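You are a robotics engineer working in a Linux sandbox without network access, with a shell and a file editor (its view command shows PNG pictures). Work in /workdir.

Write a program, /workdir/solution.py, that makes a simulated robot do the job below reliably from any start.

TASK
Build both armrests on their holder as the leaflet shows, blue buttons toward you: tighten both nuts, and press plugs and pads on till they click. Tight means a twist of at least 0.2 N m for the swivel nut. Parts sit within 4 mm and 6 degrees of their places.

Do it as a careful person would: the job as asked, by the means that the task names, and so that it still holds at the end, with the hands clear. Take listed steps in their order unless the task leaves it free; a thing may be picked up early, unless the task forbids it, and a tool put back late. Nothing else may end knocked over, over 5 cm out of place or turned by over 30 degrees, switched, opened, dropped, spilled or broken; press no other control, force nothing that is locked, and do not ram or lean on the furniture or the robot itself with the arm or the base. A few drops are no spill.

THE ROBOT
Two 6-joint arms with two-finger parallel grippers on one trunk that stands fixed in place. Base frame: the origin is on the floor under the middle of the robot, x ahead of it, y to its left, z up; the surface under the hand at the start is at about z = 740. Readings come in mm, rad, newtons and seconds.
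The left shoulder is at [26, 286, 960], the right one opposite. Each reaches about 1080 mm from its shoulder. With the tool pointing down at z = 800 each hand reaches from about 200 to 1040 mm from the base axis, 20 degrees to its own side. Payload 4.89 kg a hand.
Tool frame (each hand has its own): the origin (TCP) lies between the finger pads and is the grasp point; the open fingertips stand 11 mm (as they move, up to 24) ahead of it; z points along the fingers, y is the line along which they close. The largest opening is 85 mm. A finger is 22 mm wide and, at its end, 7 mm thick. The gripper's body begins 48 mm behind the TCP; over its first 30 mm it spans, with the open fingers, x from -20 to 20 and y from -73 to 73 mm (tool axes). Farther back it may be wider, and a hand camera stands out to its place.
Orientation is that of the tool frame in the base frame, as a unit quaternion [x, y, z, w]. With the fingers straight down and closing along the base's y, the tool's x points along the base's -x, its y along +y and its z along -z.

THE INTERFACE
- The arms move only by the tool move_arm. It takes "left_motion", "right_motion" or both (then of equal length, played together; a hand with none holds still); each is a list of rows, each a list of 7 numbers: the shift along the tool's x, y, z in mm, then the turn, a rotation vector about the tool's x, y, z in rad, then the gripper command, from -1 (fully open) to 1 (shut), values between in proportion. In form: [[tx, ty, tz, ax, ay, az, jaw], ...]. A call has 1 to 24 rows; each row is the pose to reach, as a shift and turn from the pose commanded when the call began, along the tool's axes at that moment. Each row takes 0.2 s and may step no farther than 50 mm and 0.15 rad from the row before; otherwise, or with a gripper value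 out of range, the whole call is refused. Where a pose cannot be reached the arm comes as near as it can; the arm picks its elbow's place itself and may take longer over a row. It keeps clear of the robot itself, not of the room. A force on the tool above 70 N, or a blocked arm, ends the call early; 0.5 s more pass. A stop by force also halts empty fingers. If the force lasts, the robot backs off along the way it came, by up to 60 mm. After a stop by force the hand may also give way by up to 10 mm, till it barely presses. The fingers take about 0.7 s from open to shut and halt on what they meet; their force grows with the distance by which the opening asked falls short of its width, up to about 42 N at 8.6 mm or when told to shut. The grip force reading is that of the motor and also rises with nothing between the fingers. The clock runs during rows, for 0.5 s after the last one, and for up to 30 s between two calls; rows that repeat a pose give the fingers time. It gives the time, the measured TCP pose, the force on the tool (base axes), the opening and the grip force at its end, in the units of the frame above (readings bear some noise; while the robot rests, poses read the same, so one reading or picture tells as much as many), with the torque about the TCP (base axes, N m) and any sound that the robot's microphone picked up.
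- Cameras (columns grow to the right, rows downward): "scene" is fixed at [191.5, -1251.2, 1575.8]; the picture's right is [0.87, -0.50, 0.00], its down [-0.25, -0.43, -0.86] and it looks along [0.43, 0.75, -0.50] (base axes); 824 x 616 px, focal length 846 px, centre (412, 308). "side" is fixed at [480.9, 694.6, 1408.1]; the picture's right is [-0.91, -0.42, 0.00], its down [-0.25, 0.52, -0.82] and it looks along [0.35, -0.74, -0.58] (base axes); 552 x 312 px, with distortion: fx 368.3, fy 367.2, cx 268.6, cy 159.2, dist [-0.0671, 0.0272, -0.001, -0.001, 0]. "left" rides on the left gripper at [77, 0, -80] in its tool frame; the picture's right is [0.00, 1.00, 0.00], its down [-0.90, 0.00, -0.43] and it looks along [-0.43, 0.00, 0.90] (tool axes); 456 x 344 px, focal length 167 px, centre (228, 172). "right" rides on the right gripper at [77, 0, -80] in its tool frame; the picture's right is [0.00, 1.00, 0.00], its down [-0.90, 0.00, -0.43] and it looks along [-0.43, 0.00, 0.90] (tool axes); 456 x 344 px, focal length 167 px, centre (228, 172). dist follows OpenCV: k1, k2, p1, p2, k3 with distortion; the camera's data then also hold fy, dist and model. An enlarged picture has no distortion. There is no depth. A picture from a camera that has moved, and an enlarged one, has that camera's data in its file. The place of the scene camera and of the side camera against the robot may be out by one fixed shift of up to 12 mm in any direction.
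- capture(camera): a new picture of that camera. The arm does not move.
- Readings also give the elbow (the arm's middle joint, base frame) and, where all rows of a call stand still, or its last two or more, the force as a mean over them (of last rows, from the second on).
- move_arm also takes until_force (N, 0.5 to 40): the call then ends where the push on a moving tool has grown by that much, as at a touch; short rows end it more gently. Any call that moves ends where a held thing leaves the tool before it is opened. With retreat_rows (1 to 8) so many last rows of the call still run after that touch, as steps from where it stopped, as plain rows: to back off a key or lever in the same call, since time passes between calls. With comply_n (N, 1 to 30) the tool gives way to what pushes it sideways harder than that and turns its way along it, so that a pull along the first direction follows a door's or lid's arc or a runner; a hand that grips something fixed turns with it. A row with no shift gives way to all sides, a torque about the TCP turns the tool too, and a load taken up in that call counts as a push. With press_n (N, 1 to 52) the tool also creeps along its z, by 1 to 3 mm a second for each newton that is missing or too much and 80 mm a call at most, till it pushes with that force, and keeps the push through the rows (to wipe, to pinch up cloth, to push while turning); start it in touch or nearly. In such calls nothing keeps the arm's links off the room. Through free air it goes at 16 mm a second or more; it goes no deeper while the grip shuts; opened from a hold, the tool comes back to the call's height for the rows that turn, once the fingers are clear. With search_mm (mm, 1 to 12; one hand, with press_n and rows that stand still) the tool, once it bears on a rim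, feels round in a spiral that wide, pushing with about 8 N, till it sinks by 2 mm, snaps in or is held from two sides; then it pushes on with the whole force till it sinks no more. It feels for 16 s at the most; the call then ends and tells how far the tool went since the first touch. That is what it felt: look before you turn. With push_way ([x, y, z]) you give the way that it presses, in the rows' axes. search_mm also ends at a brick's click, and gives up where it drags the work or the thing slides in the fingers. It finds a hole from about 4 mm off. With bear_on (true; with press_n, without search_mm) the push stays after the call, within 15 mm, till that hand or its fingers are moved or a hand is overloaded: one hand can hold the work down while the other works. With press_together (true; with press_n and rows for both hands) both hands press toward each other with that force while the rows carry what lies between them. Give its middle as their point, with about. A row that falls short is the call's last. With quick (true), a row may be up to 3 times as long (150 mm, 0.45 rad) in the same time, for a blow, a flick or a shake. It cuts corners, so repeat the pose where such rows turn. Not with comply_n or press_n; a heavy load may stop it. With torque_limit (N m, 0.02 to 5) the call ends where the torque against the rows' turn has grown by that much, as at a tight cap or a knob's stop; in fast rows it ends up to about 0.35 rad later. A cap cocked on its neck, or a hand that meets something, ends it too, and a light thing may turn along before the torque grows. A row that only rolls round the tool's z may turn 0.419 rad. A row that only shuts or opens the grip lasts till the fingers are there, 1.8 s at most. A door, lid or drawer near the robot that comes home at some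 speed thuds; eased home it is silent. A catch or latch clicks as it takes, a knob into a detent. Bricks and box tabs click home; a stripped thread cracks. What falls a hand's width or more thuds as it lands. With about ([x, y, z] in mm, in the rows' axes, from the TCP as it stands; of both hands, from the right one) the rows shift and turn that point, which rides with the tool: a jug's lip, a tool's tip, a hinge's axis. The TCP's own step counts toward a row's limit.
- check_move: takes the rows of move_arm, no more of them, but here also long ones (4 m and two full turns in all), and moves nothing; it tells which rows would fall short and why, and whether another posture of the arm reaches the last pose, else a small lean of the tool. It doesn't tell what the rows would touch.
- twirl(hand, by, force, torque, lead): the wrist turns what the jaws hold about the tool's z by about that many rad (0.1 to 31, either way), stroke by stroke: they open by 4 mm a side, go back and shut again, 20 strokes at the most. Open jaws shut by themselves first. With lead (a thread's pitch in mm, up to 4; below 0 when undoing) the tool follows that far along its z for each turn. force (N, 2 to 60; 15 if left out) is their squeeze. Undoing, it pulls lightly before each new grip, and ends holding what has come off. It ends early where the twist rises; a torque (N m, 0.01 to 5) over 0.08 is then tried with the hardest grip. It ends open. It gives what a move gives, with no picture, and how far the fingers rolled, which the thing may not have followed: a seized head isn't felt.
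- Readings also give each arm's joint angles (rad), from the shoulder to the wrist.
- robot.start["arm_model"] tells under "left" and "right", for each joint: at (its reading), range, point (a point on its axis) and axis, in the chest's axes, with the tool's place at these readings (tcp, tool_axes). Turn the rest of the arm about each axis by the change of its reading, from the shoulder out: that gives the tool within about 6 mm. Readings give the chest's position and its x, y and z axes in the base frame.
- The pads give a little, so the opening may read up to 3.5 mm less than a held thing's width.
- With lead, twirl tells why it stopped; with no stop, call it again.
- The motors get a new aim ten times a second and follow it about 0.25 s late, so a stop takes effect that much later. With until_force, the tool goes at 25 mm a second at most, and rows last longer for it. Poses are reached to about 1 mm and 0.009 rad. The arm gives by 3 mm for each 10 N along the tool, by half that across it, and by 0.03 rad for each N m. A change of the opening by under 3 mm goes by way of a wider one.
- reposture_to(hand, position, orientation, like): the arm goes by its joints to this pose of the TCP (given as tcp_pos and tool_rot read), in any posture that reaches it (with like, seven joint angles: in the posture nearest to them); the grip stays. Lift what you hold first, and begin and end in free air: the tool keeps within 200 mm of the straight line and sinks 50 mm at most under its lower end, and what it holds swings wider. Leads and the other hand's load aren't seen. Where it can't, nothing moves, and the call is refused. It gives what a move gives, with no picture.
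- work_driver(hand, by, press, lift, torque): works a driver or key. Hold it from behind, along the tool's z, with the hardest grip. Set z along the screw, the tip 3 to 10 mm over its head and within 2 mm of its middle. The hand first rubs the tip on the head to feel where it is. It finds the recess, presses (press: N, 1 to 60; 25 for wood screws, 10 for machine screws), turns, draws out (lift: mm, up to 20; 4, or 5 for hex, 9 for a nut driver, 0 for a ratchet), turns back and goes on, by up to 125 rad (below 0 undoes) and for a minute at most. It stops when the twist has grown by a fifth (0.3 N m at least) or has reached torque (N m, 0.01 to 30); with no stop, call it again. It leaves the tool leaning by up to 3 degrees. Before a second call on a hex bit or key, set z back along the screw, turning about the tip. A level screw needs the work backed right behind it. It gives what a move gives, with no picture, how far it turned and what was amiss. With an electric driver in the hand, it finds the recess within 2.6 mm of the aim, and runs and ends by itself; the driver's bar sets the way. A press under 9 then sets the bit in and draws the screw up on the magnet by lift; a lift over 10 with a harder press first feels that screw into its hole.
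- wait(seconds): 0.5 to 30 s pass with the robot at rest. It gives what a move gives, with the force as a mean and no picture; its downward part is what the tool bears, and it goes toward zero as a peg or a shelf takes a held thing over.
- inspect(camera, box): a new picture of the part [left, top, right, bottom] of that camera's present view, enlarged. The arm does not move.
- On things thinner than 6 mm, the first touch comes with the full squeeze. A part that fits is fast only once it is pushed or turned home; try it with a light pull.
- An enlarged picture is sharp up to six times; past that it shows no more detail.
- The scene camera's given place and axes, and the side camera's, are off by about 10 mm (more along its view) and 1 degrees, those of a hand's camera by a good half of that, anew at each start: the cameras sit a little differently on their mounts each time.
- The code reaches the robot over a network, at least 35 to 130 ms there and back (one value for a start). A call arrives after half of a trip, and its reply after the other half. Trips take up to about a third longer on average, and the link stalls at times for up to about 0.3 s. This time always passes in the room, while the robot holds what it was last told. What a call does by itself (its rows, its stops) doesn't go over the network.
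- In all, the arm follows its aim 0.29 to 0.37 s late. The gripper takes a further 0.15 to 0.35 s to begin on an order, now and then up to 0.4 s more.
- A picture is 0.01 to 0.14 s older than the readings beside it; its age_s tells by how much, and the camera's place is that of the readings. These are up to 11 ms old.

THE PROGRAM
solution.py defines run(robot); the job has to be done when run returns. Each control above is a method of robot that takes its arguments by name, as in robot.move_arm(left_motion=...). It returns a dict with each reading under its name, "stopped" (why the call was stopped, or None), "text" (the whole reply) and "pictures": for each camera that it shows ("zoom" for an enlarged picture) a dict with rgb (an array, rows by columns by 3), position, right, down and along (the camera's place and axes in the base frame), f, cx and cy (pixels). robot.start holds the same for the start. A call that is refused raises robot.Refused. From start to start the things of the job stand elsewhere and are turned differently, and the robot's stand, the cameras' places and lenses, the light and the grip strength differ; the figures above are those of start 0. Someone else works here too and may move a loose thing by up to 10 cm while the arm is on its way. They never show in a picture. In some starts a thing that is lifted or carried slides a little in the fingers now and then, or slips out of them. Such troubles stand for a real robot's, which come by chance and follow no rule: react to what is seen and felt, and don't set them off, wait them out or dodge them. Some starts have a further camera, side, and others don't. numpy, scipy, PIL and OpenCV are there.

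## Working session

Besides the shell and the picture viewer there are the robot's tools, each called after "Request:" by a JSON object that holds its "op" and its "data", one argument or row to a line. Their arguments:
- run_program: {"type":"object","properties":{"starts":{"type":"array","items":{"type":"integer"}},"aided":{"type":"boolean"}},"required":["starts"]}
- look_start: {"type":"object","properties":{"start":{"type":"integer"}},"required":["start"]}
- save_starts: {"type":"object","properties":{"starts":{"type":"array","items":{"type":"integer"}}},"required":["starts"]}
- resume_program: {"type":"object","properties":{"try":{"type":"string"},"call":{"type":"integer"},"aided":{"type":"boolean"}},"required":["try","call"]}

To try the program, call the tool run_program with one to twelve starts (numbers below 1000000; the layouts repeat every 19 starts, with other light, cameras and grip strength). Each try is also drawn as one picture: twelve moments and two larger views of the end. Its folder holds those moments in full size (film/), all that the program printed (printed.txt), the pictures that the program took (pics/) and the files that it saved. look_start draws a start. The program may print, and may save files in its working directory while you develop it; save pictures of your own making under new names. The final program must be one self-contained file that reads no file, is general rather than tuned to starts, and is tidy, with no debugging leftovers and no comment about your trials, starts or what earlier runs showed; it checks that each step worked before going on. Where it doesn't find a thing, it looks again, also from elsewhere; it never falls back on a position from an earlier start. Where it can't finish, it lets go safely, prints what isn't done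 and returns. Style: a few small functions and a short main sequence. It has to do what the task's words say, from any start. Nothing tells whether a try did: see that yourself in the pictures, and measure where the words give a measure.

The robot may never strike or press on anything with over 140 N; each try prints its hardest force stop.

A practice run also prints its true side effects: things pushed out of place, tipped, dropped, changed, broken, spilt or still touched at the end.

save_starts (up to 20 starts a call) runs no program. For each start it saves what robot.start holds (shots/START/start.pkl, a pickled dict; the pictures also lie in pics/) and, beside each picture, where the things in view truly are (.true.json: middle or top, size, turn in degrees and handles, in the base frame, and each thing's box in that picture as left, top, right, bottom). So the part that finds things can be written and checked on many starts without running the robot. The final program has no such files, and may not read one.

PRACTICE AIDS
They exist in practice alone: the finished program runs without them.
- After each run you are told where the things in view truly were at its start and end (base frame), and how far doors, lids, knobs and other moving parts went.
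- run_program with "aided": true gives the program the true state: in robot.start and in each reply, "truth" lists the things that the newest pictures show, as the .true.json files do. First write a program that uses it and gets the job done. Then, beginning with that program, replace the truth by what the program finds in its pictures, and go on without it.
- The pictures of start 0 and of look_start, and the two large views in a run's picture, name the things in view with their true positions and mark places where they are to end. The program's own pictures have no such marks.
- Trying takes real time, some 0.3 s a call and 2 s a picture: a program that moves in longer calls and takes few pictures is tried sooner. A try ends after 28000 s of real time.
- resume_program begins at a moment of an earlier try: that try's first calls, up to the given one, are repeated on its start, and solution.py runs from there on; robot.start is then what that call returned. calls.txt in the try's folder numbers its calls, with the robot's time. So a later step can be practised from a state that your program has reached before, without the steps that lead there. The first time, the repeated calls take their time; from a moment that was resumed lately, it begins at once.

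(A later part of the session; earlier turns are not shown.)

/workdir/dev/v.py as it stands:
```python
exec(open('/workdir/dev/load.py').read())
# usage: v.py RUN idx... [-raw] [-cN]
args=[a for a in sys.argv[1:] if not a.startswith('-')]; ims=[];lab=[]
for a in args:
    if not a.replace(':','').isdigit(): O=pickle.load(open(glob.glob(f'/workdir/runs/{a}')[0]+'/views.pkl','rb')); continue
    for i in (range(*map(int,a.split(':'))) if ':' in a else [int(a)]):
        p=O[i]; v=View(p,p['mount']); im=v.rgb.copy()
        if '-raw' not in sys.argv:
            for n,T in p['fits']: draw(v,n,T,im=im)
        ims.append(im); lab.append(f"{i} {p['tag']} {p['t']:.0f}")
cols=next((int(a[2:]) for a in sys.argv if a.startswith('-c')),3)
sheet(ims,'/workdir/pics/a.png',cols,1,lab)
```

Request:
{"op": "run_program", "data": {
  "starts": [96,98,99,100,101,102,103,104,105,106,107,111]
}}

```text
start 96: the program ran to its end; ended at 1557 s after 695 calls; force stops 0; side effects: none; picture: runs/019_start96/film.png
truly, at the start (base frame, mm): armrest column middle [1027.0, 386.0, 796.0], turned -153.0 degrees; guide collar middle [562.0, 174.0, 748.0], turned 72.0 degrees; armrest sleeve middle [852.0, 440.0, 821.0], turned -114.0 degrees; swivel latch middle [712.0, -3.0, 753.0], turned -62.0 degrees; swivel disc middle [657.0, 398.0, 744.0], turned -33.0 degrees; swivel plate middle [793.0, 285.0, 749.0], turned -97.0 degrees; brass spacer middle [596.0, 319.0, 744.0], turned -69.0 degrees; armrest column middle [939.0, -45.0, 796.0], turned -73.0 degrees; guide collar middle [616.0, -328.0, 748.0], turned 17.0 degrees; armrest sleeve middle [957.0, -419.0, 821.0], turned 53.0 degrees; swivel latch middle [830.0, -497.0, 753.0], turned 135.0 degrees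; swivel disc middle [838.0, -394.0, 744.0], turned 65.0 degrees; swivel plate middle [942.0, -290.0, 749.0], turned -68.0 degrees; brass spacer middle [675.0, -222.0, 744.0], turned 114.0 degrees; glide plug middle [632.0, -17.0, 750.0], turned 109.0 degrees; swivel nut middle [920.0, 342.0, 747.0], turned 22.0 degrees
truly, at the end (base frame, mm): armrest column middle [801.0, 58.0, 808.0], turned 89.0 degrees; guide collar middle [801.0, 84.0, 770.0], turned 90.0 degrees; armrest sleeve middle [801.0, 84.0, 859.0], turned -90.0 degrees; swivel latch middle [764.0, 83.0, 903.0], turned -89.0 degrees; swivel disc middle [801.0, 83.0, 906.0], turned -55.0 degrees; swivel plate middle [784.0, 130.0, 750.0], turned 101.0 degrees; brass spacer middle [596.0, 319.0, 744.0], turned -69.0 degrees; armrest column middle [801.0, -79.0, 808.0], turned -88.0 degrees; guide collar middle [802.0, -106.0, 770.0], turned 94.0 degrees; armrest sleeve middle [803.0, -106.0, 859.0], turned -88.0 degrees; swivel latch middle [766.0, -107.0, 903.0], turned -178.0 degrees; swivel disc middle [803.0, -106.0, 906.0], turned 75.0 degrees; swivel plate middle [803.0, -107.0, 919.0], turned -90.0 degrees; brass spacer middle [675.0, -222.0, 744.0], turned 114.0 degrees; glide plug middle [801.0, 84.0, 866.0], turned 90.0 degrees; swivel nut middle [920.0, 342.0, 747.0], turned 22.0 degrees
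1055 Looking again: the plate is not in the fingers.
1120 Looking again: the plate is not in the fingers.
1305 Looking again: the plate is not in the fingers.
1369 Looking again: the plate is not in the fingers.
1553 Looking again: the plate is not in the fingers.
1553 Stopped: the plate has failed too often. Not done: left plate, right spacer, left spacer, right nut, left nut, right pad, left pad

start 98: the program ran to its end; ended at 647 s after 268 calls; force stops 0; side effects: none; picture: runs/019_start98/film.png
truly, at the start (base frame, mm): armrest column middle [1063.0, 382.0, 796.0], turned -153.0 degrees; guide collar middle [712.0, 34.0, 748.0], turned -43.0 degrees; armrest sleeve middle [901.0, 380.0, 821.0], turned 138.0 degrees; swivel latch middle [791.0, 129.0, 753.0], turned -69.0 degrees; swivel disc middle [584.0, 311.0, 744.0], turned -99.0 degrees; swivel plate middle [953.0, 259.0, 749.0], turned -90.0 degrees; brass spacer middle [576.0, 181.0, 744.0], turned 71.0 degrees; armrest column middle [777.0, -197.0, 796.0], turned -17.0 degrees; guide collar middle [608.0, -398.0, 748.0], turned -141.0 degrees; armrest sleeve middle [1069.0, -417.0, 821.0], turned 81.0 degrees; swivel latch middle [761.0, -351.0, 753.0], turned -63.0 degrees; swivel disc middle [826.0, -417.0, 744.0], turned 114.0 degrees; swivel plate middle [922.0, -289.0, 749.0], turned -93.0 degrees; brass spacer middle [576.0, -223.0, 744.0], turned -91.0 degrees; glide plug middle [805.0, 415.0, 750.0], turned -3.0 degrees; swivel nut middle [914.0, 512.0, 747.0], turned 97.0 degrees
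truly, at the end (base frame, mm): armrest column middle [1063.0, 382.0, 796.0], turned -153.0 degrees; guide collar middle [712.0, 34.0, 748.0], turned -43.0 degrees; armrest sleeve middle [901.0, 380.0, 821.0], turned 138.0 degrees; swivel latch middle [712.0, 211.0, 753.0], turned 0.0 degrees; swivel disc middle [584.0, 311.0, 744.0], turned -99.0 degrees; swivel plate middle [953.0, 259.0, 749.0], turned -90.0 degrees; brass spacer middle [576.0, 181.0, 744.0], turned 71.0 degrees; armrest column middle [851.0, -78.0, 808.0], turned -89.0 degrees; guide collar middle [608.0, -398.0, 748.0], turned -141.0 degrees; armrest sleeve middle [1069.0, -417.0, 821.0], turned 81.0 degrees; swivel latch middle [761.0, -351.0, 753.0], turned -63.0 degrees; swivel disc middle [826.0, -417.0, 744.0], turned 114.0 degrees; swivel plate middle [922.0, -289.0, 749.0], turned -93.0 degrees; brass spacer middle [576.0, -223.0, 744.0], turned -91.0 degrees; glide plug middle [805.0, 415.0, 750.0], turned -3.0 degrees; swivel nut middle [914.0, 512.0, 747.0], turned 97.0 degrees
457 Looking again: the column is not where it was.
503 Looking again: the column is not where it was.
550 Looking again: the column is not where it was.
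596 Looking again: the column is not where it was.
642 Looking again: the column is not where it was.
642 Stopped: the column has failed too often. Not done: left column, right collar, left collar, right plug, left plug, right sleeve, left sleeve, right la

start 99: the program ran to its end; ended at 2574 s after 1695 calls; force stops 56, the hardest at 76 N; side effects: none; picture: runs/019_start99/film.png
truly, at the start (base frame, mm): armrest column middle [949.0, 285.0, 796.0], turned -97.0 degrees; guide collar middle [490.0, 144.0, 748.0], turned -59.0 degrees; armrest sleeve middle [823.0, 474.0, 821.0], turned -56.0 degrees; swivel latch middle [673.0, -47.0, 753.0], turned 73.0 degrees; swivel disc middle [589.0, 202.0, 744.0], turned 79.0 degrees; swivel plate middle [704.0, 354.0, 749.0], turned -160.0 degrees; brass spacer middle [909.0, 405.0, 744.0], turned -89.0 degrees; armrest column middle [775.0, -556.0, 796.0], turned 147.0 degrees; guide collar middle [597.0, -49.0, 748.0], turned 71.0 degrees; armrest sleeve middle [690.0, -415.0, 821.0], turned 52.0 degrees; swivel latch middle [479.0, -254.0, 753.0], turned 116.0 degrees; swivel disc middle [1027.0, -314.0, 744.0], turned 130.0 degrees; swivel plate middle [756.0, -286.0, 749.0], turned -88.0 degrees; brass spacer middle [616.0, 60.0, 744.0], turned 37.0 degrees; glide plug middle [886.0, 79.0, 750.0], turned -97.0 degrees; swivel nut middle [586.0, 139.0, 747.0], turned -32.0 degrees
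truly, at the end (base frame, mm): armrest column middle [954.0, 281.0, 796.0], turned -95.0 degrees; guide collar middle [490.0, 144.0, 748.0], turned -59.0 degrees; armrest sleeve middle [823.0, 474.0, 821.0], turned -56.0 degrees; swivel latch middle [673.0, -47.0, 753.0], turned 73.0 degrees; swivel disc middle [589.0, 202.0, 744.0], turned 79.0 degrees; swivel plate middle [704.0, 354.0, 749.0], turned -160.0 degrees; brass spacer middle [909.0, 405.0, 744.0], turned -89.0 degrees; armrest column middle [751.0, -107.0, 808.0], turned -90.0 degrees; guide collar middle [597.0, -49.0, 748.0], turned 71.0 degrees; armrest sleeve middle [690.0, -415.0, 821.0], turned 52.0 degrees; swivel latch middle [479.0, -254.0, 753.0], turned 116.0 degrees; swivel disc middle [1027.0, -314.0, 744.0], turned 130.0 degrees; swivel plate middle [756.0, -286.0, 749.0], turned -88.0 degrees; brass spacer middle [616.0, 60.0, 744.0], turned 37.0 degrees; glide plug middle [886.0, 79.0, 750.0], turned -97.0 degrees; swivel nut middle [586.0, 139.0, 747.0], turned -32.0 degrees
1210 Looking again: the column does not go on.
1541 Looking again: the column does not go on.
1880 Looking again: the column does not go on.
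2223 Looking again: the column does not go on.
2569 Looking again: the column does not go on.
2569 Stopped: the column has failed too often. Not done: right column, left column, right collar, left collar, right plug, left plug, right sleeve, left sl

start 100: the program ran to its end; ended at 1670 s after 588 calls; force stops 0; side effects: none; picture: runs/019_start100/film.png
truly, at the start (base frame, mm): armrest column middle [901.0, 106.0, 796.0], turned -5.0 degrees; guide collar middle [601.0, 253.0, 748.0], turned 145.0 degrees; armrest sleeve middle [855.0, 371.0, 821.0], turned 28.0 degrees; swivel latch middle [949.0, 33.0, 753.0], turned -83.0 degrees; swivel disc middle [776.0, 178.0, 744.0], turned 16.0 degrees; swivel plate middle [939.0, 198.0, 749.0], turned -94.0 degrees; brass spacer middle [891.0, 9.0, 744.0], turned 6.0 degrees; armrest column middle [691.0, -592.0, 796.0], turned 73.0 degrees; guide collar middle [582.0, -242.0, 748.0], turned 149.0 degrees; armrest sleeve middle [900.0, -532.0, 821.0], turned -98.0 degrees; swivel latch middle [937.0, -8.0, 753.0], turned -152.0 degrees; swivel disc middle [688.0, -308.0, 744.0], turned -139.0 degrees; swivel plate middle [833.0, -372.0, 749.0], turned -43.0 degrees; brass spacer middle [1018.0, -309.0, 744.0], turned -171.0 degrees; glide plug middle [762.0, 310.0, 750.0], turned -117.0 degrees; swivel nut middle [718.0, -6.0, 747.0], turned -33.0 degrees
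truly, at the end (base frame, mm): armrest column middle [801.0, 8.0, 808.0], turned 88.0 degrees; guide collar middle [802.0, 35.0, 770.0], turned 87.0 degrees; armrest sleeve middle [803.0, 35.0, 859.0], turned -90.0 degrees; swivel latch middle [761.0, -154.0, 903.0], turned 178.0 degrees; swivel disc middle [802.0, 35.0, 906.0], turned -5.0 degrees; swivel plate middle [802.0, 35.0, 919.0], turned -90.0 degrees; brass spacer middle [802.0, 35.0, 924.0], turned -9.0 degrees; armrest column middle [799.0, -128.0, 808.0], turned -92.0 degrees; guide collar middle [798.0, -155.0, 770.0], turned 88.0 degrees; armrest sleeve middle [798.0, -154.0, 859.0], turned -91.0 degrees; swivel latch middle [765.0, 35.0, 903.0], turned 180.0 degrees; swivel disc middle [798.0, -154.0, 906.0], turned -130.0 degrees; swivel plate middle [798.0, -154.0, 919.0], turned -91.0 degrees; brass spacer middle [797.0, -154.0, 924.0], turned -157.0 degrees; glide plug middle [802.0, 35.0, 866.0], turned -91.0 degrees; swivel nut middle [803.0, 35.0, 935.0], turned -35.0 degrees

start 101: the program ran to its end; ended at 1555 s after 538 calls; force stops 0; side effects: none; picture: runs/019_start101/film.png
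truly, at the start (base frame, mm): armrest column middle [997.0, 347.0, 796.0], turned 172.0 degrees; guide collar middle [596.0, 217.0, 748.0], turned -134.0 degrees; armrest sleeve middle [877.0, 481.0, 821.0], turned 70.0 degrees; swivel latch middle [747.0, -148.0, 753.0], turned 171.0 degrees; swivel disc middle [574.0, 336.0, 744.0], turned -2.0 degrees; swivel plate middle [811.0, 304.0, 749.0], turned -106.0 degrees; brass spacer middle [891.0, -77.0, 744.0], turned -102.0 degrees; armrest column middle [767.0, -509.0, 796.0], turned 172.0 degrees; guide collar middle [1019.0, -416.0, 748.0], turned -158.0 degrees; armrest sleeve middle [614.0, -316.0, 821.0], turned -101.0 degrees; swivel latch middle [795.0, -452.0, 753.0], turned -156.0 degrees; swivel disc middle [1013.0, -224.0, 744.0], turned -123.0 degrees; swivel plate middle [827.0, -316.0, 749.0], turned -71.0 degrees; brass spacer middle [553.0, -6.0, 744.0], turned -172.0 degrees; glide plug middle [534.0, 72.0, 750.0], turned -28.0 degrees; swivel nut middle [732.0, 477.0, 747.0], turned -57.0 degrees
truly, at the end (base frame, mm): armrest column middle [751.0, 59.0, 808.0], turned 88.0 degrees; guide collar middle [752.0, 85.0, 770.0], turned -92.0 degrees; armrest sleeve middle [753.0, 85.0, 859.0], turned -89.0 degrees; swivel latch middle [716.0, 85.0, 903.0], turned -89.0 degrees; swivel disc middle [752.0, 85.0, 906.0], turned -23.0 degrees; swivel plate middle [752.0, 86.0, 919.0], turned -91.0 degrees; brass spacer middle [749.0, -106.0, 924.0], turned -78.0 degrees; armrest column middle [749.0, -79.0, 808.0], turned -92.0 degrees; guide collar middle [749.0, -105.0, 770.0], turned -93.0 degrees; armrest sleeve middle [749.0, -106.0, 859.0], turned -90.0 degrees; swivel latch middle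 [712.0, -105.0, 904.0], turned -180.0 degrees; swivel disc middle [749.0, -106.0, 906.0], turned -114.0 degrees; swivel plate middle [749.0, -105.0, 919.0], turned -91.0 degrees; brass spacer middle [752.0, 86.0, 924.0], turned -161.0 degrees; glide plug middle [752.0, 85.0, 866.0], turned -91.0 degrees; swivel nut middle [753.0, 85.0, 935.0], turned -78.0 degrees

start 102: the program ran to its end; ended at 1432 s after 509 calls; force stops 0; side effects: none; picture: runs/019_start102/film.png
truly, at the start (base frame, mm): armrest column middle [970.0, 482.0, 796.0], turned -121.0 degrees; guide collar middle [642.0, -57.0, 748.0], turned 93.0 degrees; armrest sleeve middle [657.0, 443.0, 821.0], turned -50.0 degrees; swivel latch middle [848.0, 490.0, 753.0], turned -29.0 degrees; swivel disc middle [722.0, 281.0, 744.0], turned -31.0 degrees; swivel plate middle [852.0, 333.0, 749.0], turned -30.0 degrees; brass spacer middle [1022.0, 297.0, 744.0], turned 162.0 degrees; armrest column middle [932.0, -301.0, 796.0], turned 176.0 degrees; guide collar middle [754.0, -467.0, 748.0], turned 11.0 degrees; armrest sleeve middle [900.0, -427.0, 821.0], turned 95.0 degrees; swivel latch middle [600.0, 22.0, 753.0], turned -169.0 degrees; swivel disc middle [554.0, -297.0, 744.0], turned -116.0 degrees; swivel plate middle [728.0, -242.0, 749.0], turned -7.0 degrees; brass spacer middle [808.0, -216.0, 744.0], turned 69.0 degrees; glide plug middle [528.0, 246.0, 750.0], turned -126.0 degrees; swivel nut middle [879.0, 123.0, 747.0], turned 23.0 degrees
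truly, at the end (base frame, mm): armrest column middle [751.0, 108.0, 808.0], turned 88.0 degrees; guide collar middle [752.0, 135.0, 770.0], turned 87.0 degrees; armrest sleeve middle [752.0, 135.0, 859.0], turned -91.0 degrees; swivel latch middle [715.0, 135.0, 903.0], turned -1.0 degrees; swivel disc middle [752.0, 134.0, 906.0], turned -54.0 degrees; swivel plate middle [752.0, 134.0, 919.0], turned -91.0 degrees; brass spacer middle [753.0, 134.0, 924.0], turned -115.0 degrees; armrest column middle [749.0, -29.0, 808.0], turned -92.0 degrees; guide collar middle [749.0, -55.0, 770.0], turned 87.0 degrees; armrest sleeve middle [749.0, -55.0, 859.0], turned -90.0 degrees; swivel latch middle [712.0, -55.0, 903.0], turned 180.0 degrees; swivel disc middle [748.0, -56.0, 906.0], turned -114.0 degrees; swivel plate middle [749.0, -56.0, 919.0], turned -91.0 degrees; brass spacer middle [749.0, -56.0, 924.0], turned 52.0 degrees; glide plug middle [752.0, 134.0, 866.0], turned -93.0 degrees; swivel nut middle [752.0, 134.0, 935.0], turned -66.0 degrees

start 103: the program ran to its end; ended at 3727 s after 1825 calls; force stops 0; side effects: none; picture: runs/019_start103/film.png
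truly, at the start (base frame, mm): armrest column middle [918.0, 298.0, 796.0], turned 12.0 degrees; guide collar middle [541.0, 78.0, 748.0], turned 51.0 degrees; armrest sleeve middle [760.0, 482.0, 821.0], turned 25.0 degrees; swivel latch middle [609.0, 299.0, 753.0], turned 103.0 degrees; swivel disc middle [900.0, -74.0, 744.0], turned -44.0 degrees; swivel plate middle [753.0, 277.0, 749.0], turned -11.0 degrees; brass spacer middle [649.0, -169.0, 744.0], turned 26.0 degrees; armrest column middle [789.0, -518.0, 796.0], turned 56.0 degrees; guide collar middle [543.0, -281.0, 748.0], turned 39.0 degrees; armrest sleeve middle [1011.0, -372.0, 821.0], turned 95.0 degrees; swivel latch middle [620.0, -33.0, 753.0], turned -100.0 degrees; swivel disc middle [661.0, -504.0, 744.0], turned 62.0 degrees; swivel plate middle [804.0, -363.0, 749.0], turned -115.0 degrees; brass spacer middle [829.0, -48.0, 744.0], turned -156.0 degrees; glide plug middle [614.0, 56.0, 750.0], turned 143.0 degrees; swivel nut middle [587.0, 153.0, 747.0], turned 175.0 degrees
truly, at the end (base frame, mm): armrest column middle [751.0, 9.0, 808.0], turned 89.0 degrees; guide collar middle [752.0, 35.0, 770.0], turned 89.0 degrees; armrest sleeve middle [752.0, 36.0, 859.0], turned -91.0 degrees; swivel latch middle [715.0, 37.0, 903.0], turned 88.0 degrees; swivel disc middle [752.0, 36.0, 906.0], turned -36.0 degrees; swivel plate middle [752.0, 36.0, 919.0], turned -92.0 degrees; brass spacer middle [748.0, -155.0, 924.0], turned -12.0 degrees; armrest column middle [749.0, -129.0, 808.0], turned -92.0 degrees; guide collar middle [749.0, -155.0, 770.0], turned 87.0 degrees; armrest sleeve middle [749.0, -155.0, 859.0], turned -93.0 degrees; swivel latch middle [712.0, -153.0,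 903.0], turned -93.0 degrees; swivel plate middle [748.0, -156.0, 919.0], turned -93.0 degrees; brass spacer middle [752.0, 36.0, 924.0], turned 91.0 degrees; glide plug middle [751.0, 35.0, 865.0], turned 89.0 degrees; swivel nut middle [590.0, 153.0, 747.0], turned 171.0 degrees; armrest pad middle [813.0, 128.0, 756.0], turned -88.0 degrees
2350 Looking again: the nut does not go on.
2692 Looking again: the nut does not go on.
3042 Looking again: the nut does not go on.
3382 Looking again: the nut does not go on.
3721 Looking again: the nut does not go on.
3721 Stopped: the nut has failed too often. Not done: right nut, left nut, right pad, left pad

start 104: the program ran to its end; ended at 3090 s after 1328 calls; force stops 0; side effects: none; picture: runs/019_start104/film.png
truly, at the start (base frame, mm): armrest column middle [993.0, 281.0, 796.0], turned -96.0 degrees; guide collar middle [633.0, 160.0, 748.0], turned 0.0 degrees; armrest sleeve middle [841.0, 438.0, 821.0], turned 134.0 degrees; swivel latch middle [778.0, 143.0, 753.0], turned 101.0 degrees; swivel disc middle [604.0, 275.0, 744.0], turned 44.0 degrees; swivel plate middle [911.0, 170.0, 749.0], turned -103.0 degrees; brass spacer middle [596.0, -147.0, 744.0], turned 169.0 degrees; armrest column middle [718.0, -613.0, 796.0], turned -120.0 degrees; guide collar middle [911.0, -576.0, 748.0], turned -34.0 degrees; armrest sleeve middle [1015.0, -484.0, 821.0], turned 64.0 degrees; swivel latch middle [563.0, -309.0, 753.0], turned 4.0 degrees; swivel disc middle [810.0, -633.0, 744.0], turned 66.0 degrees; swivel plate middle [859.0, -428.0, 749.0], turned 63.0 degrees; brass spacer middle [825.0, -106.0, 744.0], turned -96.0 degrees; glide plug middle [604.0, -66.0, 750.0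], turned -59.0 degrees; swivel nut middle [879.0, -15.0, 747.0], turned 170.0 degrees
truly, at the end (base frame, mm): armrest column middle [750.0, -41.0, 808.0], turned 90.0 degrees; guide collar middle [751.0, -14.0, 770.0], turned -90.0 degrees; armrest sleeve middle [751.0, -14.0, 859.0], turned -91.0 degrees; swivel latch middle [715.0, -13.0, 903.0], turned 89.0 degrees; swivel disc middle [752.0, -15.0, 906.0], turned 23.0 degrees; swivel plate middle [752.0, -14.0, 919.0], turned -91.0 degrees; brass spacer middle [748.0, -205.0, 924.0], turned 166.0 degrees; armrest column middle [749.0, -178.0, 808.0], turned -92.0 degrees; guide collar middle [748.0, -204.0, 770.0], turned -93.0 degrees; armrest sleeve middle [749.0, -205.0, 859.0], turned -95.0 degrees; swivel latch middle [712.0, -201.0, 903.0], turned -4.0 degrees; swivel disc middle [749.0, -206.0, 906.0], turned 85.0 degrees; swivel plate middle [748.0, -205.0, 919.0], turned 84.0 degrees; brass spacer middle [751.0, -14.0, 924.0], turned -85.0 degrees; glide plug middle [751.0, -15.0, 865.0], turned -91.0 degrees; swivel nut middle [737.0, -67.0, 769.0], turned 158.0 degrees
2136 Looking again: the nut does not go on.
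2371 Looking again: no nut is in sight.
2604 Looking again: no nut is in sight.
2827 Looking again: no nut is in sight.
3060 Looking again: no nut is in sight.
3060 Stopped: the nut has failed too often. Not done: right nut, left nut, right pad, left pad

start 105: the program ran to its end; ended at 404 s after 192 calls; force stops 0; side effects: none; picture: runs/019_start105/film.png
truly, at the start (base frame, mm): armrest column middle [899.0, 117.0, 796.0], turned -84.0 degrees; guide collar middle [795.0, 474.0, 748.0], turned -71.0 degrees; armrest sleeve middle [892.0, 486.0, 821.0], turned 17.0 degrees; swivel latch middle [574.0, 238.0, 753.0], turned 38.0 degrees; swivel disc middle [663.0, 304.0, 744.0], turned -178.0 degrees; swivel plate middle [890.0, 312.0, 749.0], turned -93.0 degrees; brass spacer middle [693.0, 448.0, 744.0], turned 130.0 degrees; armrest column middle [536.0, -102.0, 796.0], turned -49.0 degrees; guide collar middle [908.0, -1.0, 748.0], turned 170.0 degrees; armrest sleeve middle [918.0, -362.0, 821.0], turned 110.0 degrees; swivel latch middle [813.0, 103.0, 753.0], turned -35.0 degrees; swivel disc middle [499.0, -250.0, 744.0], turned 16.0 degrees; swivel plate middle [811.0, -243.0, 749.0], turned -109.0 degrees; brass spacer middle [530.0, 131.0, 744.0], turned 48.0 degrees; glide plug middle [1028.0, 307.0, 750.0], turned 24.0 degrees; swivel nut middle [576.0, 316.0, 747.0], turned 180.0 degrees
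truly, at the end (base frame, mm): armrest column middle [899.0, 117.0, 796.0], turned -84.0 degrees; guide collar middle [795.0, 474.0, 748.0], turned -71.0 degrees; armrest sleeve middle [892.0, 486.0, 821.0], turned 17.0 degrees; swivel latch middle [574.0, 238.0, 753.0], turned 38.0 degrees; swivel disc middle [663.0, 304.0, 744.0], turned -178.0 degrees; swivel plate middle [890.0, 312.0, 749.0], turned -93.0 degrees; brass spacer middle [693.0, 448.0, 744.0], turned 130.0 degrees; armrest column middle [540.0, -102.0, 796.0], turned -54.0 degrees; guide collar middle [908.0, -1.0, 748.0], turned 170.0 degrees; armrest sleeve middle [918.0, -362.0, 821.0], turned 110.0 degrees; swivel latch middle [564.0, 84.0, 753.0], turned -30.0 degrees; swivel disc middle [499.0, -250.0, 744.0], turned 16.0 degrees; swivel plate middle [811.0, -243.0, 749.0], turned -109.0 degrees; brass spacer middle [530.0, 131.0, 744.0], turned 48.0 degrees; glide plug middle [1028.0, 307.0, 750.0], turned 24.0 degrees; swivel nut middle [576.0, 316.0, 747.0], turned 180.0 degrees
272 Looking again: the hand met something over the column.
304 Looking again: the hand met something over the column.
335 Looking again: the hand met something over the column.
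368 Looking again: the hand met something over the column.
400 Looking again: the hand met something over the column.
400 Stopped: the column has failed too often. Not done: right column, left column, right collar, left collar, right plug, left plug, right sleeve, left sl

start 106: the program ran to its end; ended at 1674 s after 760 calls; force stops 0; side effects: none; picture: runs/019_start106/film.png
truly, at the start (base frame, mm): armrest column middle [829.0, 323.0, 796.0], turned 21.0 degrees; guide collar middle [999.0, 361.0, 748.0], turned 172.0 degrees; armrest sleeve middle [1139.0, 291.0, 821.0], turned 2.0 degrees; swivel latch middle [922.0, -126.0, 753.0], turned -21.0 degrees; swivel disc middle [643.0, 144.0, 744.0], turned -60.0 degrees; swivel plate middle [982.0, 241.0, 749.0], turned -83.0 degrees; brass spacer middle [761.0, 156.0, 744.0], turned -168.0 degrees; armrest column middle [937.0, -368.0, 796.0], turned -112.0 degrees; guide collar middle [573.0, -279.0, 748.0], turned -78.0 degrees; armrest sleeve middle [1033.0, -438.0, 821.0], turned 20.0 degrees; swivel latch middle [662.0, -112.0, 753.0], turned 105.0 degrees; swivel disc middle [653.0, -412.0, 744.0], turned 57.0 degrees; swivel plate middle [640.0, -492.0, 749.0], turned 84.0 degrees; brass spacer middle [766.0, -129.0, 744.0], turned 89.0 degrees; glide plug middle [928.0, 440.0, 750.0], turned 73.0 degrees; swivel nut middle [712.0, -35.0, 747.0], turned -81.0 degrees
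truly, at the end (base frame, mm): armrest column middle [850.0, 8.0, 808.0], turned 90.0 degrees; guide collar middle [850.0, 34.0, 770.0], turned 90.0 degrees; armrest sleeve middle [851.0, 34.0, 859.0], turned -89.0 degrees; swivel latch middle [789.0, -330.0, 748.0], turned 172.0 degrees; swivel disc middle [643.0, 144.0, 744.0], turned -60.0 degrees; swivel plate middle [982.0, 241.0, 749.0], turned -83.0 degrees; brass spacer middle [761.0, 156.0, 744.0], turned -168.0 degrees; armrest column middle [851.0, -128.0, 808.0], turned -89.0 degrees; guide collar middle [852.0, -155.0, 770.0], turned -90.0 degrees; armrest sleeve middle [851.0, -155.0, 859.0], turned -89.0 degrees; swivel latch middle [662.0, -112.0, 753.0], turned 105.0 degrees; swivel disc middle [653.0, -412.0, 744.0], turned 57.0 degrees; swivel plate middle [640.0, -492.0, 749.0], turned 84.0 degrees; brass spacer middle [657.0, -170.0, 744.0], turned 38.0 degrees; glide plug middle [850.0, 34.0, 865.0], turned 91.0 degrees; swivel nut middle [712.0, -35.0, 747.0], turned -81.0 degrees
1272 Looking again: the hands can't get at the latch.
1371 Looking again: the hands can't get at the latch.
1470 Looking again: the hands can't get at the latch.
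1572 Looking again: the hands can't get at the latch.
1670 Looking again: the hands can't get at the latch.
1670 Stopped: the latch has failed too often. Not done: right latch, left latch, right disc, left disc, right plate, left plate, right spacer, left spacer,

start 107: the program ran to its end; ended at 1706 s after 622 calls; force stops 0; side effects: none; picture: runs/019_start107/film.png
truly, at the start (base frame, mm): armrest column middle [938.0, 496.0, 796.0], turned -62.0 degrees; guide collar middle [947.0, -26.0, 748.0], turned 111.0 degrees; armrest sleeve middle [932.0, 372.0, 821.0], turned -178.0 degrees; swivel latch middle [780.0, 61.0, 753.0], turned 143.0 degrees; swivel disc middle [798.0, 450.0, 744.0], turned 170.0 degrees; swivel plate middle [953.0, 239.0, 749.0], turned -90.0 degrees; brass spacer middle [678.0, 395.0, 744.0], turned 130.0 degrees; armrest column middle [951.0, -118.0, 796.0], turned -42.0 degrees; guide collar middle [710.0, 29.0, 748.0], turned 8.0 degrees; armrest sleeve middle [1031.0, -431.0, 821.0], turned 43.0 degrees; swivel latch middle [846.0, -454.0, 753.0], turned -142.0 degrees; swivel disc middle [763.0, -508.0, 744.0], turned 122.0 degrees; swivel plate middle [902.0, -250.0, 749.0], turned -98.0 degrees; brass spacer middle [1020.0, -309.0, 744.0], turned 117.0 degrees; glide plug middle [866.0, 323.0, 750.0], turned 40.0 degrees; swivel nut middle [602.0, 168.0, 747.0], turned 32.0 degrees
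truly, at the end (base frame, mm): armrest column middle [851.0, 58.0, 808.0], turned 88.0 degrees; guide collar middle [849.0, -105.0, 770.0], turned 88.0 degrees; armrest sleeve middle [852.0, 85.0, 859.0], turned -89.0 degrees; swivel latch middle [815.0, 85.0, 903.0], turned -179.0 degrees; swivel disc middle [853.0, 85.0, 906.0], turned 150.0 degrees; swivel plate middle [852.0, 85.0, 919.0], turned -91.0 degrees; brass spacer middle [851.0, 85.0, 924.0], turned 122.0 degrees; armrest column middle [849.0, -78.0, 808.0], turned -92.0 degrees; guide collar middle [852.0, 84.0, 770.0], turned 87.0 degrees; armrest sleeve middle [849.0, -105.0, 859.0], turned -89.0 degrees; swivel disc middle [849.0, -104.0, 906.0], turned 148.0 degrees; swivel plate middle [849.0, -105.0, 919.0], turned -91.0 degrees; brass spacer middle [849.0, -105.0, 924.0], turned 112.0 degrees; glide plug middle [852.0, 85.0, 866.0], turned -91.0 degrees; swivel nut middle [852.0, 85.0, 935.0], turned -2.0 degrees; armrest pad middle [852.0, 85.0, 935.0], turned 90.0 degrees
1620 Looking again: the pad is not in the fingers.

start 111: the program ran to its end; ended at 1734 s after 599 calls; force stops 0; side effects: none; picture: runs/019_start111/film.png
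truly, at the start (base frame, mm): armrest column middle [1024.0, 216.0, 796.0], turned -98.0 degrees; guide collar middle [905.0, 476.0, 748.0], turned -90.0 degrees; armrest sleeve middle [680.0, 366.0, 821.0], turned 166.0 degrees; swivel latch middle [592.0, 31.0, 753.0], turned 64.0 degrees; swivel disc middle [780.0, 336.0, 744.0], turned 77.0 degrees; swivel plate middle [839.0, 220.0, 749.0], turned -110.0 degrees; brass spacer middle [725.0, -137.0, 744.0], turned 145.0 degrees; armrest column middle [1058.0, -504.0, 796.0], turned -132.0 degrees; guide collar middle [657.0, -61.0, 748.0], turned 35.0 degrees; armrest sleeve middle [922.0, -467.0, 821.0], turned -4.0 degrees; swivel latch middle [665.0, -329.0, 753.0], turned 134.0 degrees; swivel disc middle [656.0, -428.0, 744.0], turned 71.0 degrees; swivel plate middle [877.0, -65.0, 749.0], turned -2.0 degrees; brass spacer middle [1021.0, -360.0, 744.0], turned -79.0 degrees; glide plug middle [976.0, 310.0, 750.0], turned -134.0 degrees; swivel nut middle [612.0, 268.0, 747.0], turned 93.0 degrees
truly, at the end (base frame, mm): armrest column middle [801.0, 8.0, 808.0], turned 88.0 degrees; guide collar middle [802.0, 34.0, 770.0], turned -93.0 degrees; armrest sleeve middle [802.0, 34.0, 859.0], turned -91.0 degrees; swivel latch middle [765.0, 34.0, 904.0], turned 90.0 degrees; swivel disc middle [802.0, 33.0, 906.0], turned 56.0 degrees; swivel plate middle [802.0, 33.0, 919.0], turned -90.0 degrees; brass spacer middle [802.0, 34.0, 924.0], turned -162.0 degrees; armrest column middle [799.0, -128.0, 808.0], turned -92.0 degrees; guide collar middle [798.0, -154.0, 770.0], turned 88.0 degrees; armrest sleeve middle [799.0, -155.0, 859.0], turned -90.0 degrees; swivel latch middle [762.0, -155.0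, 903.0], turned 180.0 degrees; swivel disc middle [799.0, -154.0, 906.0], turned 81.0 degrees; swivel plate middle [799.0, -155.0, 919.0], turned 89.0 degrees; brass spacer middle [798.0, -155.0, 924.0], turned -83.0 degrees; glide plug middle [802.0, 34.0, 866.0], turned -92.0 degrees; swivel nut middle [802.0, 34.0, 935.0], turned 47.0 degrees
232 Looking again: the plate is not in the fingers.
412 Looking again: the column is not in the fingers.
```

```bash
cd /workdir; for s in 96 98 99 100 101 102 103 104 105 106 107 111; do echo "--- $s"; grep -E "cal |stock|end " runs/019_start$s/log.txt | cut -c1-150 | sed -n '1,3p;$p'; done; du -sh runs
```

```text
--- 96
24#13 cal right [799.5 -10.6 739.7   0.3] 0.47 [ 0.8  4.4 -0.9 -0.1  0.2  0.3]
48#24 cal left [799.8 -10.5 739.7   0.1] 0.55 [-2.3  0.8  7.3 -0.3  0.3 -0. ]
98#57 stock 11 15 missing [] ['holder', 'leaflet']
1557#695 end cpu 280
--- 98
26#13 cal right [849.5 -10.  739.7   0.2] 0.42 [-0.4  2.3 10.6 -0.2  0.  -0.1]
52#24 cal left [849.5 -10.  739.7   0.1] 0.45 [ 2.5 -1.4  1.1 -0.1 -0.4  0.4]
104#57 stock 11 15 missing [] ['holder', 'leaflet']
646#268 end cpu 195
--- 99
24#13 cal right [749.9 -10.3 739.7   0.1] 0.43 [-3.2  1.5 -0.9 -0.1 -0.2  0.3]
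48#24 cal left [750.1 -10.6 739.7   0. ] 0.45 [-4.5  1.4  5.5 -0.2 -0.   0. ]
96#56 stock 11 15 missing [] ['holder', 'leaflet']
2574#1695 end cpu 449
--- 100
25#13 cal right [799.8 -60.7 739.7   0.1] 0.52 [ 4.8  2.6 -0.5  0.1  0.4  0.2]
50#24 cal left [800.3 -60.1 739.7  -0.4] 0.5 [-3.5  6.6  0.5  0.4 -0.2 -0. ]
100#56 stock 11 15 missing [] ['holder', 'leaflet']
1670#588 end cpu 177
--- 101
24#13 cal right [749.9 -10.4 739.7  -0.1] 0.53 [ 6.1  2.4  3.6 -0.2  0.4 -0.2]
49#24 cal left [749.7 -10.1 739.7   0.2] 0.43 [ 1.5  8.9  5.6 -0.   0.4 -0.2]
98#56 stock 11 15 missing [] ['holder', 'leaflet']
1555#538 end cpu 147
--- 102
24#13 cal right [749.7  39.3 739.7   0.1] 0.51 [-2.5  1.2  0.6 -0.5 -0.5  0.1]
48#24 cal left [750.1  39.2 739.7   0.1] 0.53 [-1.3 -3.1  3.9 -0.1 -0.7 -0. ]
92#56 stock 11 15 missing [] ['holder', 'leaflet']
1432#509 end cpu 139
--- 103
25#13 cal right [749.6 -60.3 739.7   0.5] 0.49 [-1.6  1.   6.  -0.7  0.3  0.3]
48#24 cal left [750.  -60.1 739.7   0. ] 0.47 [  0.7   1.  -13.3   0.1  -0.1   0.4]
96#56 stock 11 15 missing [] ['holder', 'leaflet']
3727#1825 end cpu 799
--- 104
25#13 cal right [ 750.  -109.7  739.7    0.3] 0.54 [ 2.7  0.2  1.5 -0.6 -0.2  0.3]
50#24 cal left [ 749.7 -109.4  739.7   -0.2] 0.52 [-4.9  0.5  7.4  0.3 -0.1 -0.1]
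98#56 stock 11 15 missing [] ['holder', 'leaflet']
3090#1328 end cpu 751
--- 105
24#13 cal right [756.1  33.5 739.7  -0.1] 0.36 [ 1.7 -2.6  0.1 -0.2  0.2  0.2]
48#24 cal left [750.   40.  739.7   0.1] 0.53 [-2.9  1.1 -6.   0.5 -0.2  0.5]
93#56 stock 11 15 missing [] ['holder', 'leaflet']
404#192 end cpu 87
--- 106
24#13 cal right [849.7 -60.4 739.7   0.3] 0.49 [  4.9   1.4 -12.9  -0.1   0.1  -0.3]
49#24 cal left [849.8 -60.2 739.7   0.4] 0.5 [ 1.3  2.8 -4.9  0.   0.1 -0. ]
100#57 stock 11 15 missing [] ['holder', 'leaflet']
1674#760 end cpu 311
--- 107
23#13 cal right [850.  -10.1 739.7  -0. ] 0.48 [-2.   3.9 -1.  -0.1 -0.2 -0.1]
48#24 cal left [849.8  -9.7 739.7  -0.1] 0.43 [ 1.7 -6.8  8.2 -0.1 -0.2  0.4]
97#57 stock 11 15 missing [] ['holder', 'leaflet']
1706#622 end cpu 153
--- 111
24#13 cal right [800.1 -60.5 739.7   0.3] 0.53 [-0.5 -3.4  4.7 -0.1  0.2 -0.3]
48#24 cal left [800.2 -60.4 739.7   0.3] 0.47 [ 3.8 -2.5  8.2 -0.2 -0.1  0.5]
98#56 stock 11 15 missing [] ['holder', 'leaflet']
1734#599 end cpu 190
2.4G	runs
```

```bash
cd /workdir; sed -n '/== plate 1/,$p' runs/019_start96/log.txt | cut -c1-200 | head -50; echo; sed -n '/== column 1/,$p' runs/019_start98/log.txt | cut -c1-200 | head -24
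```

```text
809#363 == plate 1 cpu 115
809#363 put_on plate arm1 cost 6 w48 L0/0 from [793.4 285.2 739.7 172.5   0.    0. ] to [800.5  83.7 909.7 179.9]
819#367   close 82 [0.  0.4 0.  0.1] 0.48
828#370   took w 48.0 29.9
834#373   held 83 [ 0.5 -0.   6.7 -0.3 -0.   1.2]
835#374     left [800.8  82.1 981.1] w 0.0 stopped in row 1 (left hand): the held thing left the tool; the commanded pose is now the measured one ['heard: thud'] 
839#376     lower 1.2 [-0.7 -0.4] F [0.4 0.2 0.3] stop
843#378 !! Looking again: the plate is not in the fingers.
895#399   examine 88 plate [781.3 136.7 748.7] [781.6 129.9 749.7  10.8   0.7 -25.8]
895#399 stock 84 4 missing [] ['holder', 'leaflet']
895#399 == plate 1 cpu 126
895#399 restage plate arm1 cost 26 w10 L26/0 from [781.6 129.9 749.7  10.8   0.7 -25.8] to [769.5 245.1 739.7 120. ]
913#401   close 91 [-0.2  0.3  0.2 -0.6] 0.43
924#406 !! Looking again: the plate is not in the fingers.
962#423   examine 96 plate [781.2 134.8 748.7] [781.6 129.8 749.7  10.8   0.5 -25.5]
962#423 stock 92 4 missing [] ['holder', 'leaflet']
962#423 == plate 1 cpu 144
962#423 restage plate arm1 cost 26 w10 L26/0 from [781.6 129.8 749.7  10.8   0.5 -25.5] to [769.5 245.1 739.7 120. ]
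977#425   close 99 [-0.1  0.5  0.2 -0.4] 0.43
988#430 !! Looking again: the plate is not in the fingers.
1025#447   examine 104 plate [781.2 135.4 748.7] [781.6 129.8 749.9  10.9   0.3 -25.9]
1025#447 stock 100 4 missing [] ['holder', 'leaflet']
1025#447 == plate 1 cpu 162
1025#447 restage plate arm1 cost 26 w10 L26/0 from [781.6 129.8 749.9  10.9   0.3 -25.9] to [769.5 245.1 739.7 120. ]
1043#449   close 107 [-0.3  0.8  0.4 -0.4] 0.44
1055#454 !! Looking again: the plate is not in the fingers.
1092#471   examine 112 plate [781.2 134.8 748.7] [781.8 129.9 749.6  10.9   0.4 -25.7]
1092#471 stock 108 4 missing [] ['holder', 'leaflet']
1092#471 == plate 1 cpu 182
1092#471 restage plate arm1 cost 26 w10 L26/0 from [781.8 129.9 749.6  10.9   0.4 -25.7] to [769.5 245.1 739.7 120. ]
1109#473   close 115 [-0.1  0.2  0.1 -0.4] 0.43
1120#478 !! Looking again: the plate is not in the fingers.
1142#488 stock 116 4 missing ['plate'] ['holder', 'leaflet']
1192#521 stock 120 15 missing ['plate'] ['holder', 'leaflet']
1259#560   examine 150 plate [881.1 628.6 763.4] None
1278#567   examine 153 plate [781.9 134.7 749.3] [781.2 129.6 749.3  10.8   0.7 -25.7]
1278#567 stock 135 15 missing [] ['holder', 'leaflet']
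1278#567 == plate 1 cpu 218
1278#567 restage plate arm1 cost 26 w10 L26/0 from [781.2 129.6 749.3  10.8   0.7 -25.7] to [769.5 245.1 739.7 120. ]
1293#569   close 156 [-0.1  0.2  0.1 -0.6] 0.42
1305#574 !! Looking again: the plate is not in the fingers.
1341#591   examine 161 plate [781.  135.1 748.7] [781.2 129.6 749.6  10.9   0.5 -25.9]
1341#591 stock 157 4 missing [] ['holder', 'leaflet']
1341#591 == plate 1 cpu 235
1341#591 restage plate arm1 cost 26 w10 L26/0 from [781.2 129.6 749.6  10.9   0.5 -25.9] to [769.5 245.1 739.7 120. ]
1358#593   close 164 [-0.1  0.3  0.1 -0.4] 0.43
1369#598 !! Looking again: the plate is not in the fingers.
1392#608 stock 165 4 missing ['plate'] ['holder', 'leaflet']
1441#641 stock 169 15 missing ['plate'] ['holder', 'leaflet']
1509#680   examine 199 plate [872.6 628.4 763.4] None

305#127 == column 1 cpu 87
305#127 put_on column arm1 cost 19 w40 L20/20 from [1039.2  371.3  739.7  116.7    0.     0. ] to [849.3  85.  751.7   0.1]
318#132   close 42 [-0.9  0.7  0.   0.4] 0.17
322#134 !! Looking again: the column is not where it was.
350#149   examine 47 column [1062.6  382.8  795.7] [1039.3  370.6  739.7  117.     0.     0. ]
350#149 stock 43 4 missing [] ['holder', 'leaflet']
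350#149 == column 1 cpu 101
350#149 put_on column arm1 cost 19 w40 L20/20 from [1039.3  370.6  739.7  117.     0.     0. ] to [849.3  85.  751.7   0.1]
363#151   close 50 [-0.5  0.3  0.  -0.5] 0.17
367#153 !! Looking again: the column is not where it was.
395#168   examine 55 column [1062.7  383.   795.7] [1039.1  370.7  739.7  117.1    0.     0. ]
395#168 stock 51 4 missing [] ['holder', 'leaflet']
395#168 == column 1 cpu 115
395#168 put_on column arm1 cost 19 w40 L20/20 from [1039.1  370.7  739.7  117.1    0.     0. ] to [849.3  85.  751.7   0.1]
407#170   close 58 [-0.5  0.1  0.  -0.8] 0.17
411#172 !! Looking again: the column is not where it was.
439#187   examine 63 column [1062.5  382.8  795.7] [1039.3  370.6  739.7  116.9    0.     0. ]
439#187 stock 59 4 missing [] ['holder', 'leaflet']
439#187 == column 1 cpu 130
439#187 put_on column arm1 cost 19 w40 L20/20 from [1039.3  370.6  739.7  116.9    0.     0. ] to [849.3  85.  751.7   0.1]
453#189   close 66 [-0.2  0.5  0.  -0.3] 0.17
457#191 !! Looking again: the column is not where it was.
485#206   examine 71 column [1062.8  383.   795.7] [1039.3  370.7  739.7  116.8    0.     0. ]
485#206 stock 67 4 missing [] ['holder', 'leaflet']
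```

```bash
cd /workdir; export OMP_NUM_THREADS=1 OPENBLAS_NUM_THREADS=1; python dev/v.py 019_start96 83 88 89 90 91 019_start98 42; sed -n '/== column -1/,$p' runs/019_start99/log.txt | cut -c1-200 | head -40;  sed -n '/== column -1/,$p' runs/019_start105/log.txt | cut -c1-200 | head -24
```

```text
96#56 == column -1 cpu 47
96#56 restage pad arm-1 cost 5 w58 L0/0 from [ 790.9 -196.   739.7    2.3    0.     0. ] to [ 479.2 -397.2  739.7  -30. ]
134#59   close 26 [1.1 0.  0.  0.1] 0.55
142#62   took w 58.0 38.8
151#65   held 27 [ 0.8  0.   0.2  0.1 -0.1  0. ]
155#67     lower -0.0 [0.2 0. ] F [-0.8 -0.1 -1. ] 
158#69 put_on column arm-1 cost 6 w20 L0/0 from [ 750.7 -539.9  739.7   57.3    0.     0. ] to [ 750.1 -105.4  751.7 -179.9]
165#71   close 28 [ 1.6 -2.2  0.  -1.4] 0.36
172#74   took w 20.0 40.0
181#77   held 29 [ 0.2  0.   0.2 -0.1 -0.4  0.3]
188#83     right [ 752.2 -105.6  886. ] w 18.8 stopped in row 1 (right hand): the force on the tool passed its limit at 76 N (the readings are from after the stop); the commanded pose is now the measu
190#84     lower 27.9 [1.4 0.4] F [ 0.2 -0.2 -0.3] stop
193#86 !! Looking again: the column is not in the fingers.
202#94 stock 30 4 missing ['column'] ['holder', 'leaflet']
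253#125 stock 34 15 missing ['column'] ['holder', 'leaflet']
327#164   examine 64 column [486.7 587.3 762.6] None
327#164 stock 49 15 missing ['column'] ['holder', 'leaflet']
381#196 stock 67 15 missing ['column'] ['holder', 'leaflet']
381#196 == column -1 cpu 124
381#196 put_on column arm1 cost 7 w20 L5/5 from [945.  258.7 739.7 172.6   0.    0. ] to [ 750.1 -105.4  751.7 -179.9]
392#198   close 82 [-1.1  0.3  0.   0.8] 0.42
400#201   took w 20.2 39.5
407#204   held 83 [-0.4  0.   0.   0.2  0.3 -0.5]
415#211     lower 24.6 [0.9 0.7] F [-2.4  1.2 -0.5] stop
416#212   enter False [0. 0.] at [ 1.4  0.3 32.4 -0.2 -0.5 -0.2] F [-8.9  4.6 25.2]
421#217     left [ 749.8 -104.8  882.4] w 20.2 stopped in row 1 (left hand): the force on the tool passed its limit at 71 N (the readings are from after the stop); the commanded pose is now the measur
422#218     lower 24.4 [2.1 0.5] F [-1.1  1.4 -2.8] stop
423#219   enter False [0. 0.] at [ 2.8  0.4 32.3 -0.1 -0.3 -0.1] F [-4.7  3.3 23.1]
429#225     left [ 750.9 -104.6  882.3] w 20.2 stopped in row 5 (left hand): the force on the tool passed its limit at 73 N (the readings are from after the stop); the commanded pose is now the measur
429#225     lower 24.5 [0.9 0.8] F [-2.8  2.7  1.6] stop
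430#226   enter False [1.5 0. ] at [ 3.2  0.3 32.4 -0.  -0.6 -0.3] F [-8.5  6.2 25. ]
436#232     left [ 750.7 -104.8  882.5] w 20.2 stopped in row 4 (left hand): the force on the tool passed its limit at 71 N (the readings are from after the stop); the commanded pose is now the measur
436#232     lower 24.7 [3.7 0.6] F [-2.2  2.6  0.1] stop
437#233   enter False [-1.5  0. ] at [ 3.6  0.2 32.6 -0.  -0.8 -0.3] F [-5.5  5.9 25.2]
438#235   held 84 [-0.1  0.   0.1  0.   0.2 -0.3]
446#242     left [ 750.7 -104.2  882.2] w 20.0 stopped in row 5 (left hand): the force on the tool passed its limit at 72 N (the readings are from after the stop); the commanded pose is now the measur
446#242     lower 24.3 [2.3 1.2] F [-2.2  3.6 -0.6] stop
447#243   enter False [0. 0.] at [ 3.1  0.8 32.2  0.2 -0.5 -0.3] F [-4.2  4.9 26.3]
454#249     lower 24.2 [2.6 0. ] F [-2.8  2.8  2.4] stop
455#250   enter False [0.  1.5] at [ 3.3  0.7 32.1  0.1 -0.5 -0.5] F [-8.   5.8 25.6]
93#56 == column -1 cpu 48
93#56 restage latch arm1 cost 18 w16 L0/0 from [813.7 103.3 739.7  54.9   0.    0. ] to [564.8  83.6 739.7  60. ]
127#58   close 26 [-0.3  0.1  0.  -0.2] 0.39
135#61   took w 16.0 32.0
140#63   held 27 [ 0.6 -0.   0.1 -0.  -0.   0. ]
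143#65     lower 0.4 [-0.9  0.4] F [ 0.  -0.1  0.4] stop
147#67 put_on column arm-1 cost 5 w20 L0/0 from [ 558.1 -129.1  739.7 -139.6    0.     0. ] to [753.  -58.2 751.7 180. ]
166#70   close 28 [-1.9 -1.1  0.  -1.4] 0.42
173#74 !! Looking again: the hand met something over the column.
193#84 stock 29 4 missing [] ['holder', 'leaflet']
193#84 == column -1 cpu 72
193#84 put_on column arm-1 cost 5 w20 L0/0 from [ 557.9 -129.   739.7 -139.5    0.     0. ] to [753.  -58.2 751.7 180. ]
200#87   close 33 [-2.4 -1.1  0.  -1.2] 0.43
207#91 !! Looking again: the hand met something over the column.
227#101 stock 34 4 missing [] ['holder', 'leaflet']
227#101 == column -1 cpu 75
227#101 put_on column arm-1 cost 5 w20 L0/0 from [ 559.  -129.2  739.7 -140.2    0.     0. ] to [753.  -58.2 751.7 180. ]
232#103   close 38 [-1.7 -1.   0.  -2. ] 0.43
239#107 !! Looking again: the hand met something over the column.
259#117 stock 39 4 missing [] ['holder', 'leaflet']
259#117 == column -1 cpu 77
259#117 put_on column arm-1 cost 5 w20 L0/0 from [ 559.  -129.   739.7 -140.5    0.     0. ] to [753.  -58.2 751.7 180. ]
264#120   close 43 [-1.5 -0.9  0.  -1.9] 0.43
272#124 !! Looking again: the hand met something over the column.
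```

View /workdir/pics/a.png

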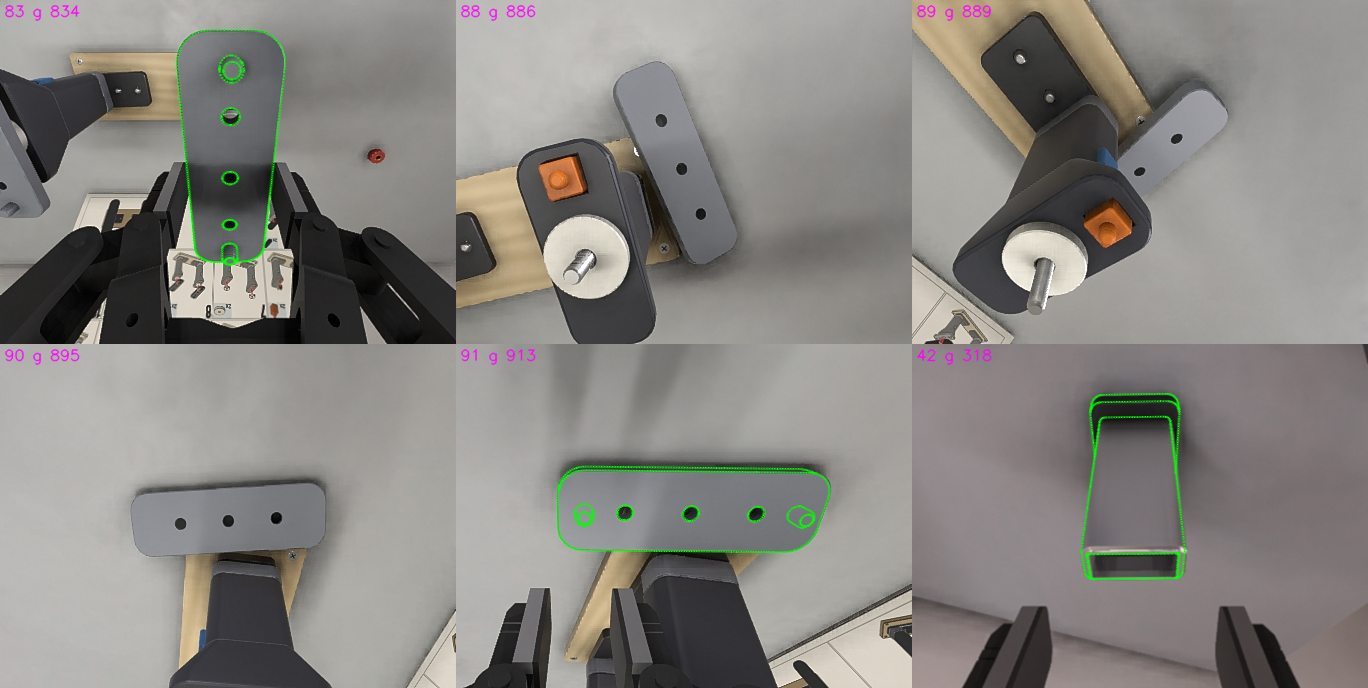

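```bash
cd /workdir; export OMP_NUM_THREADS=1 OPENBLAS_NUM_THREADS=1; python dev/v.py 019_start99 28 29 30 83 019_start105 28 1 2 3 4
```

```text
(no output)
```

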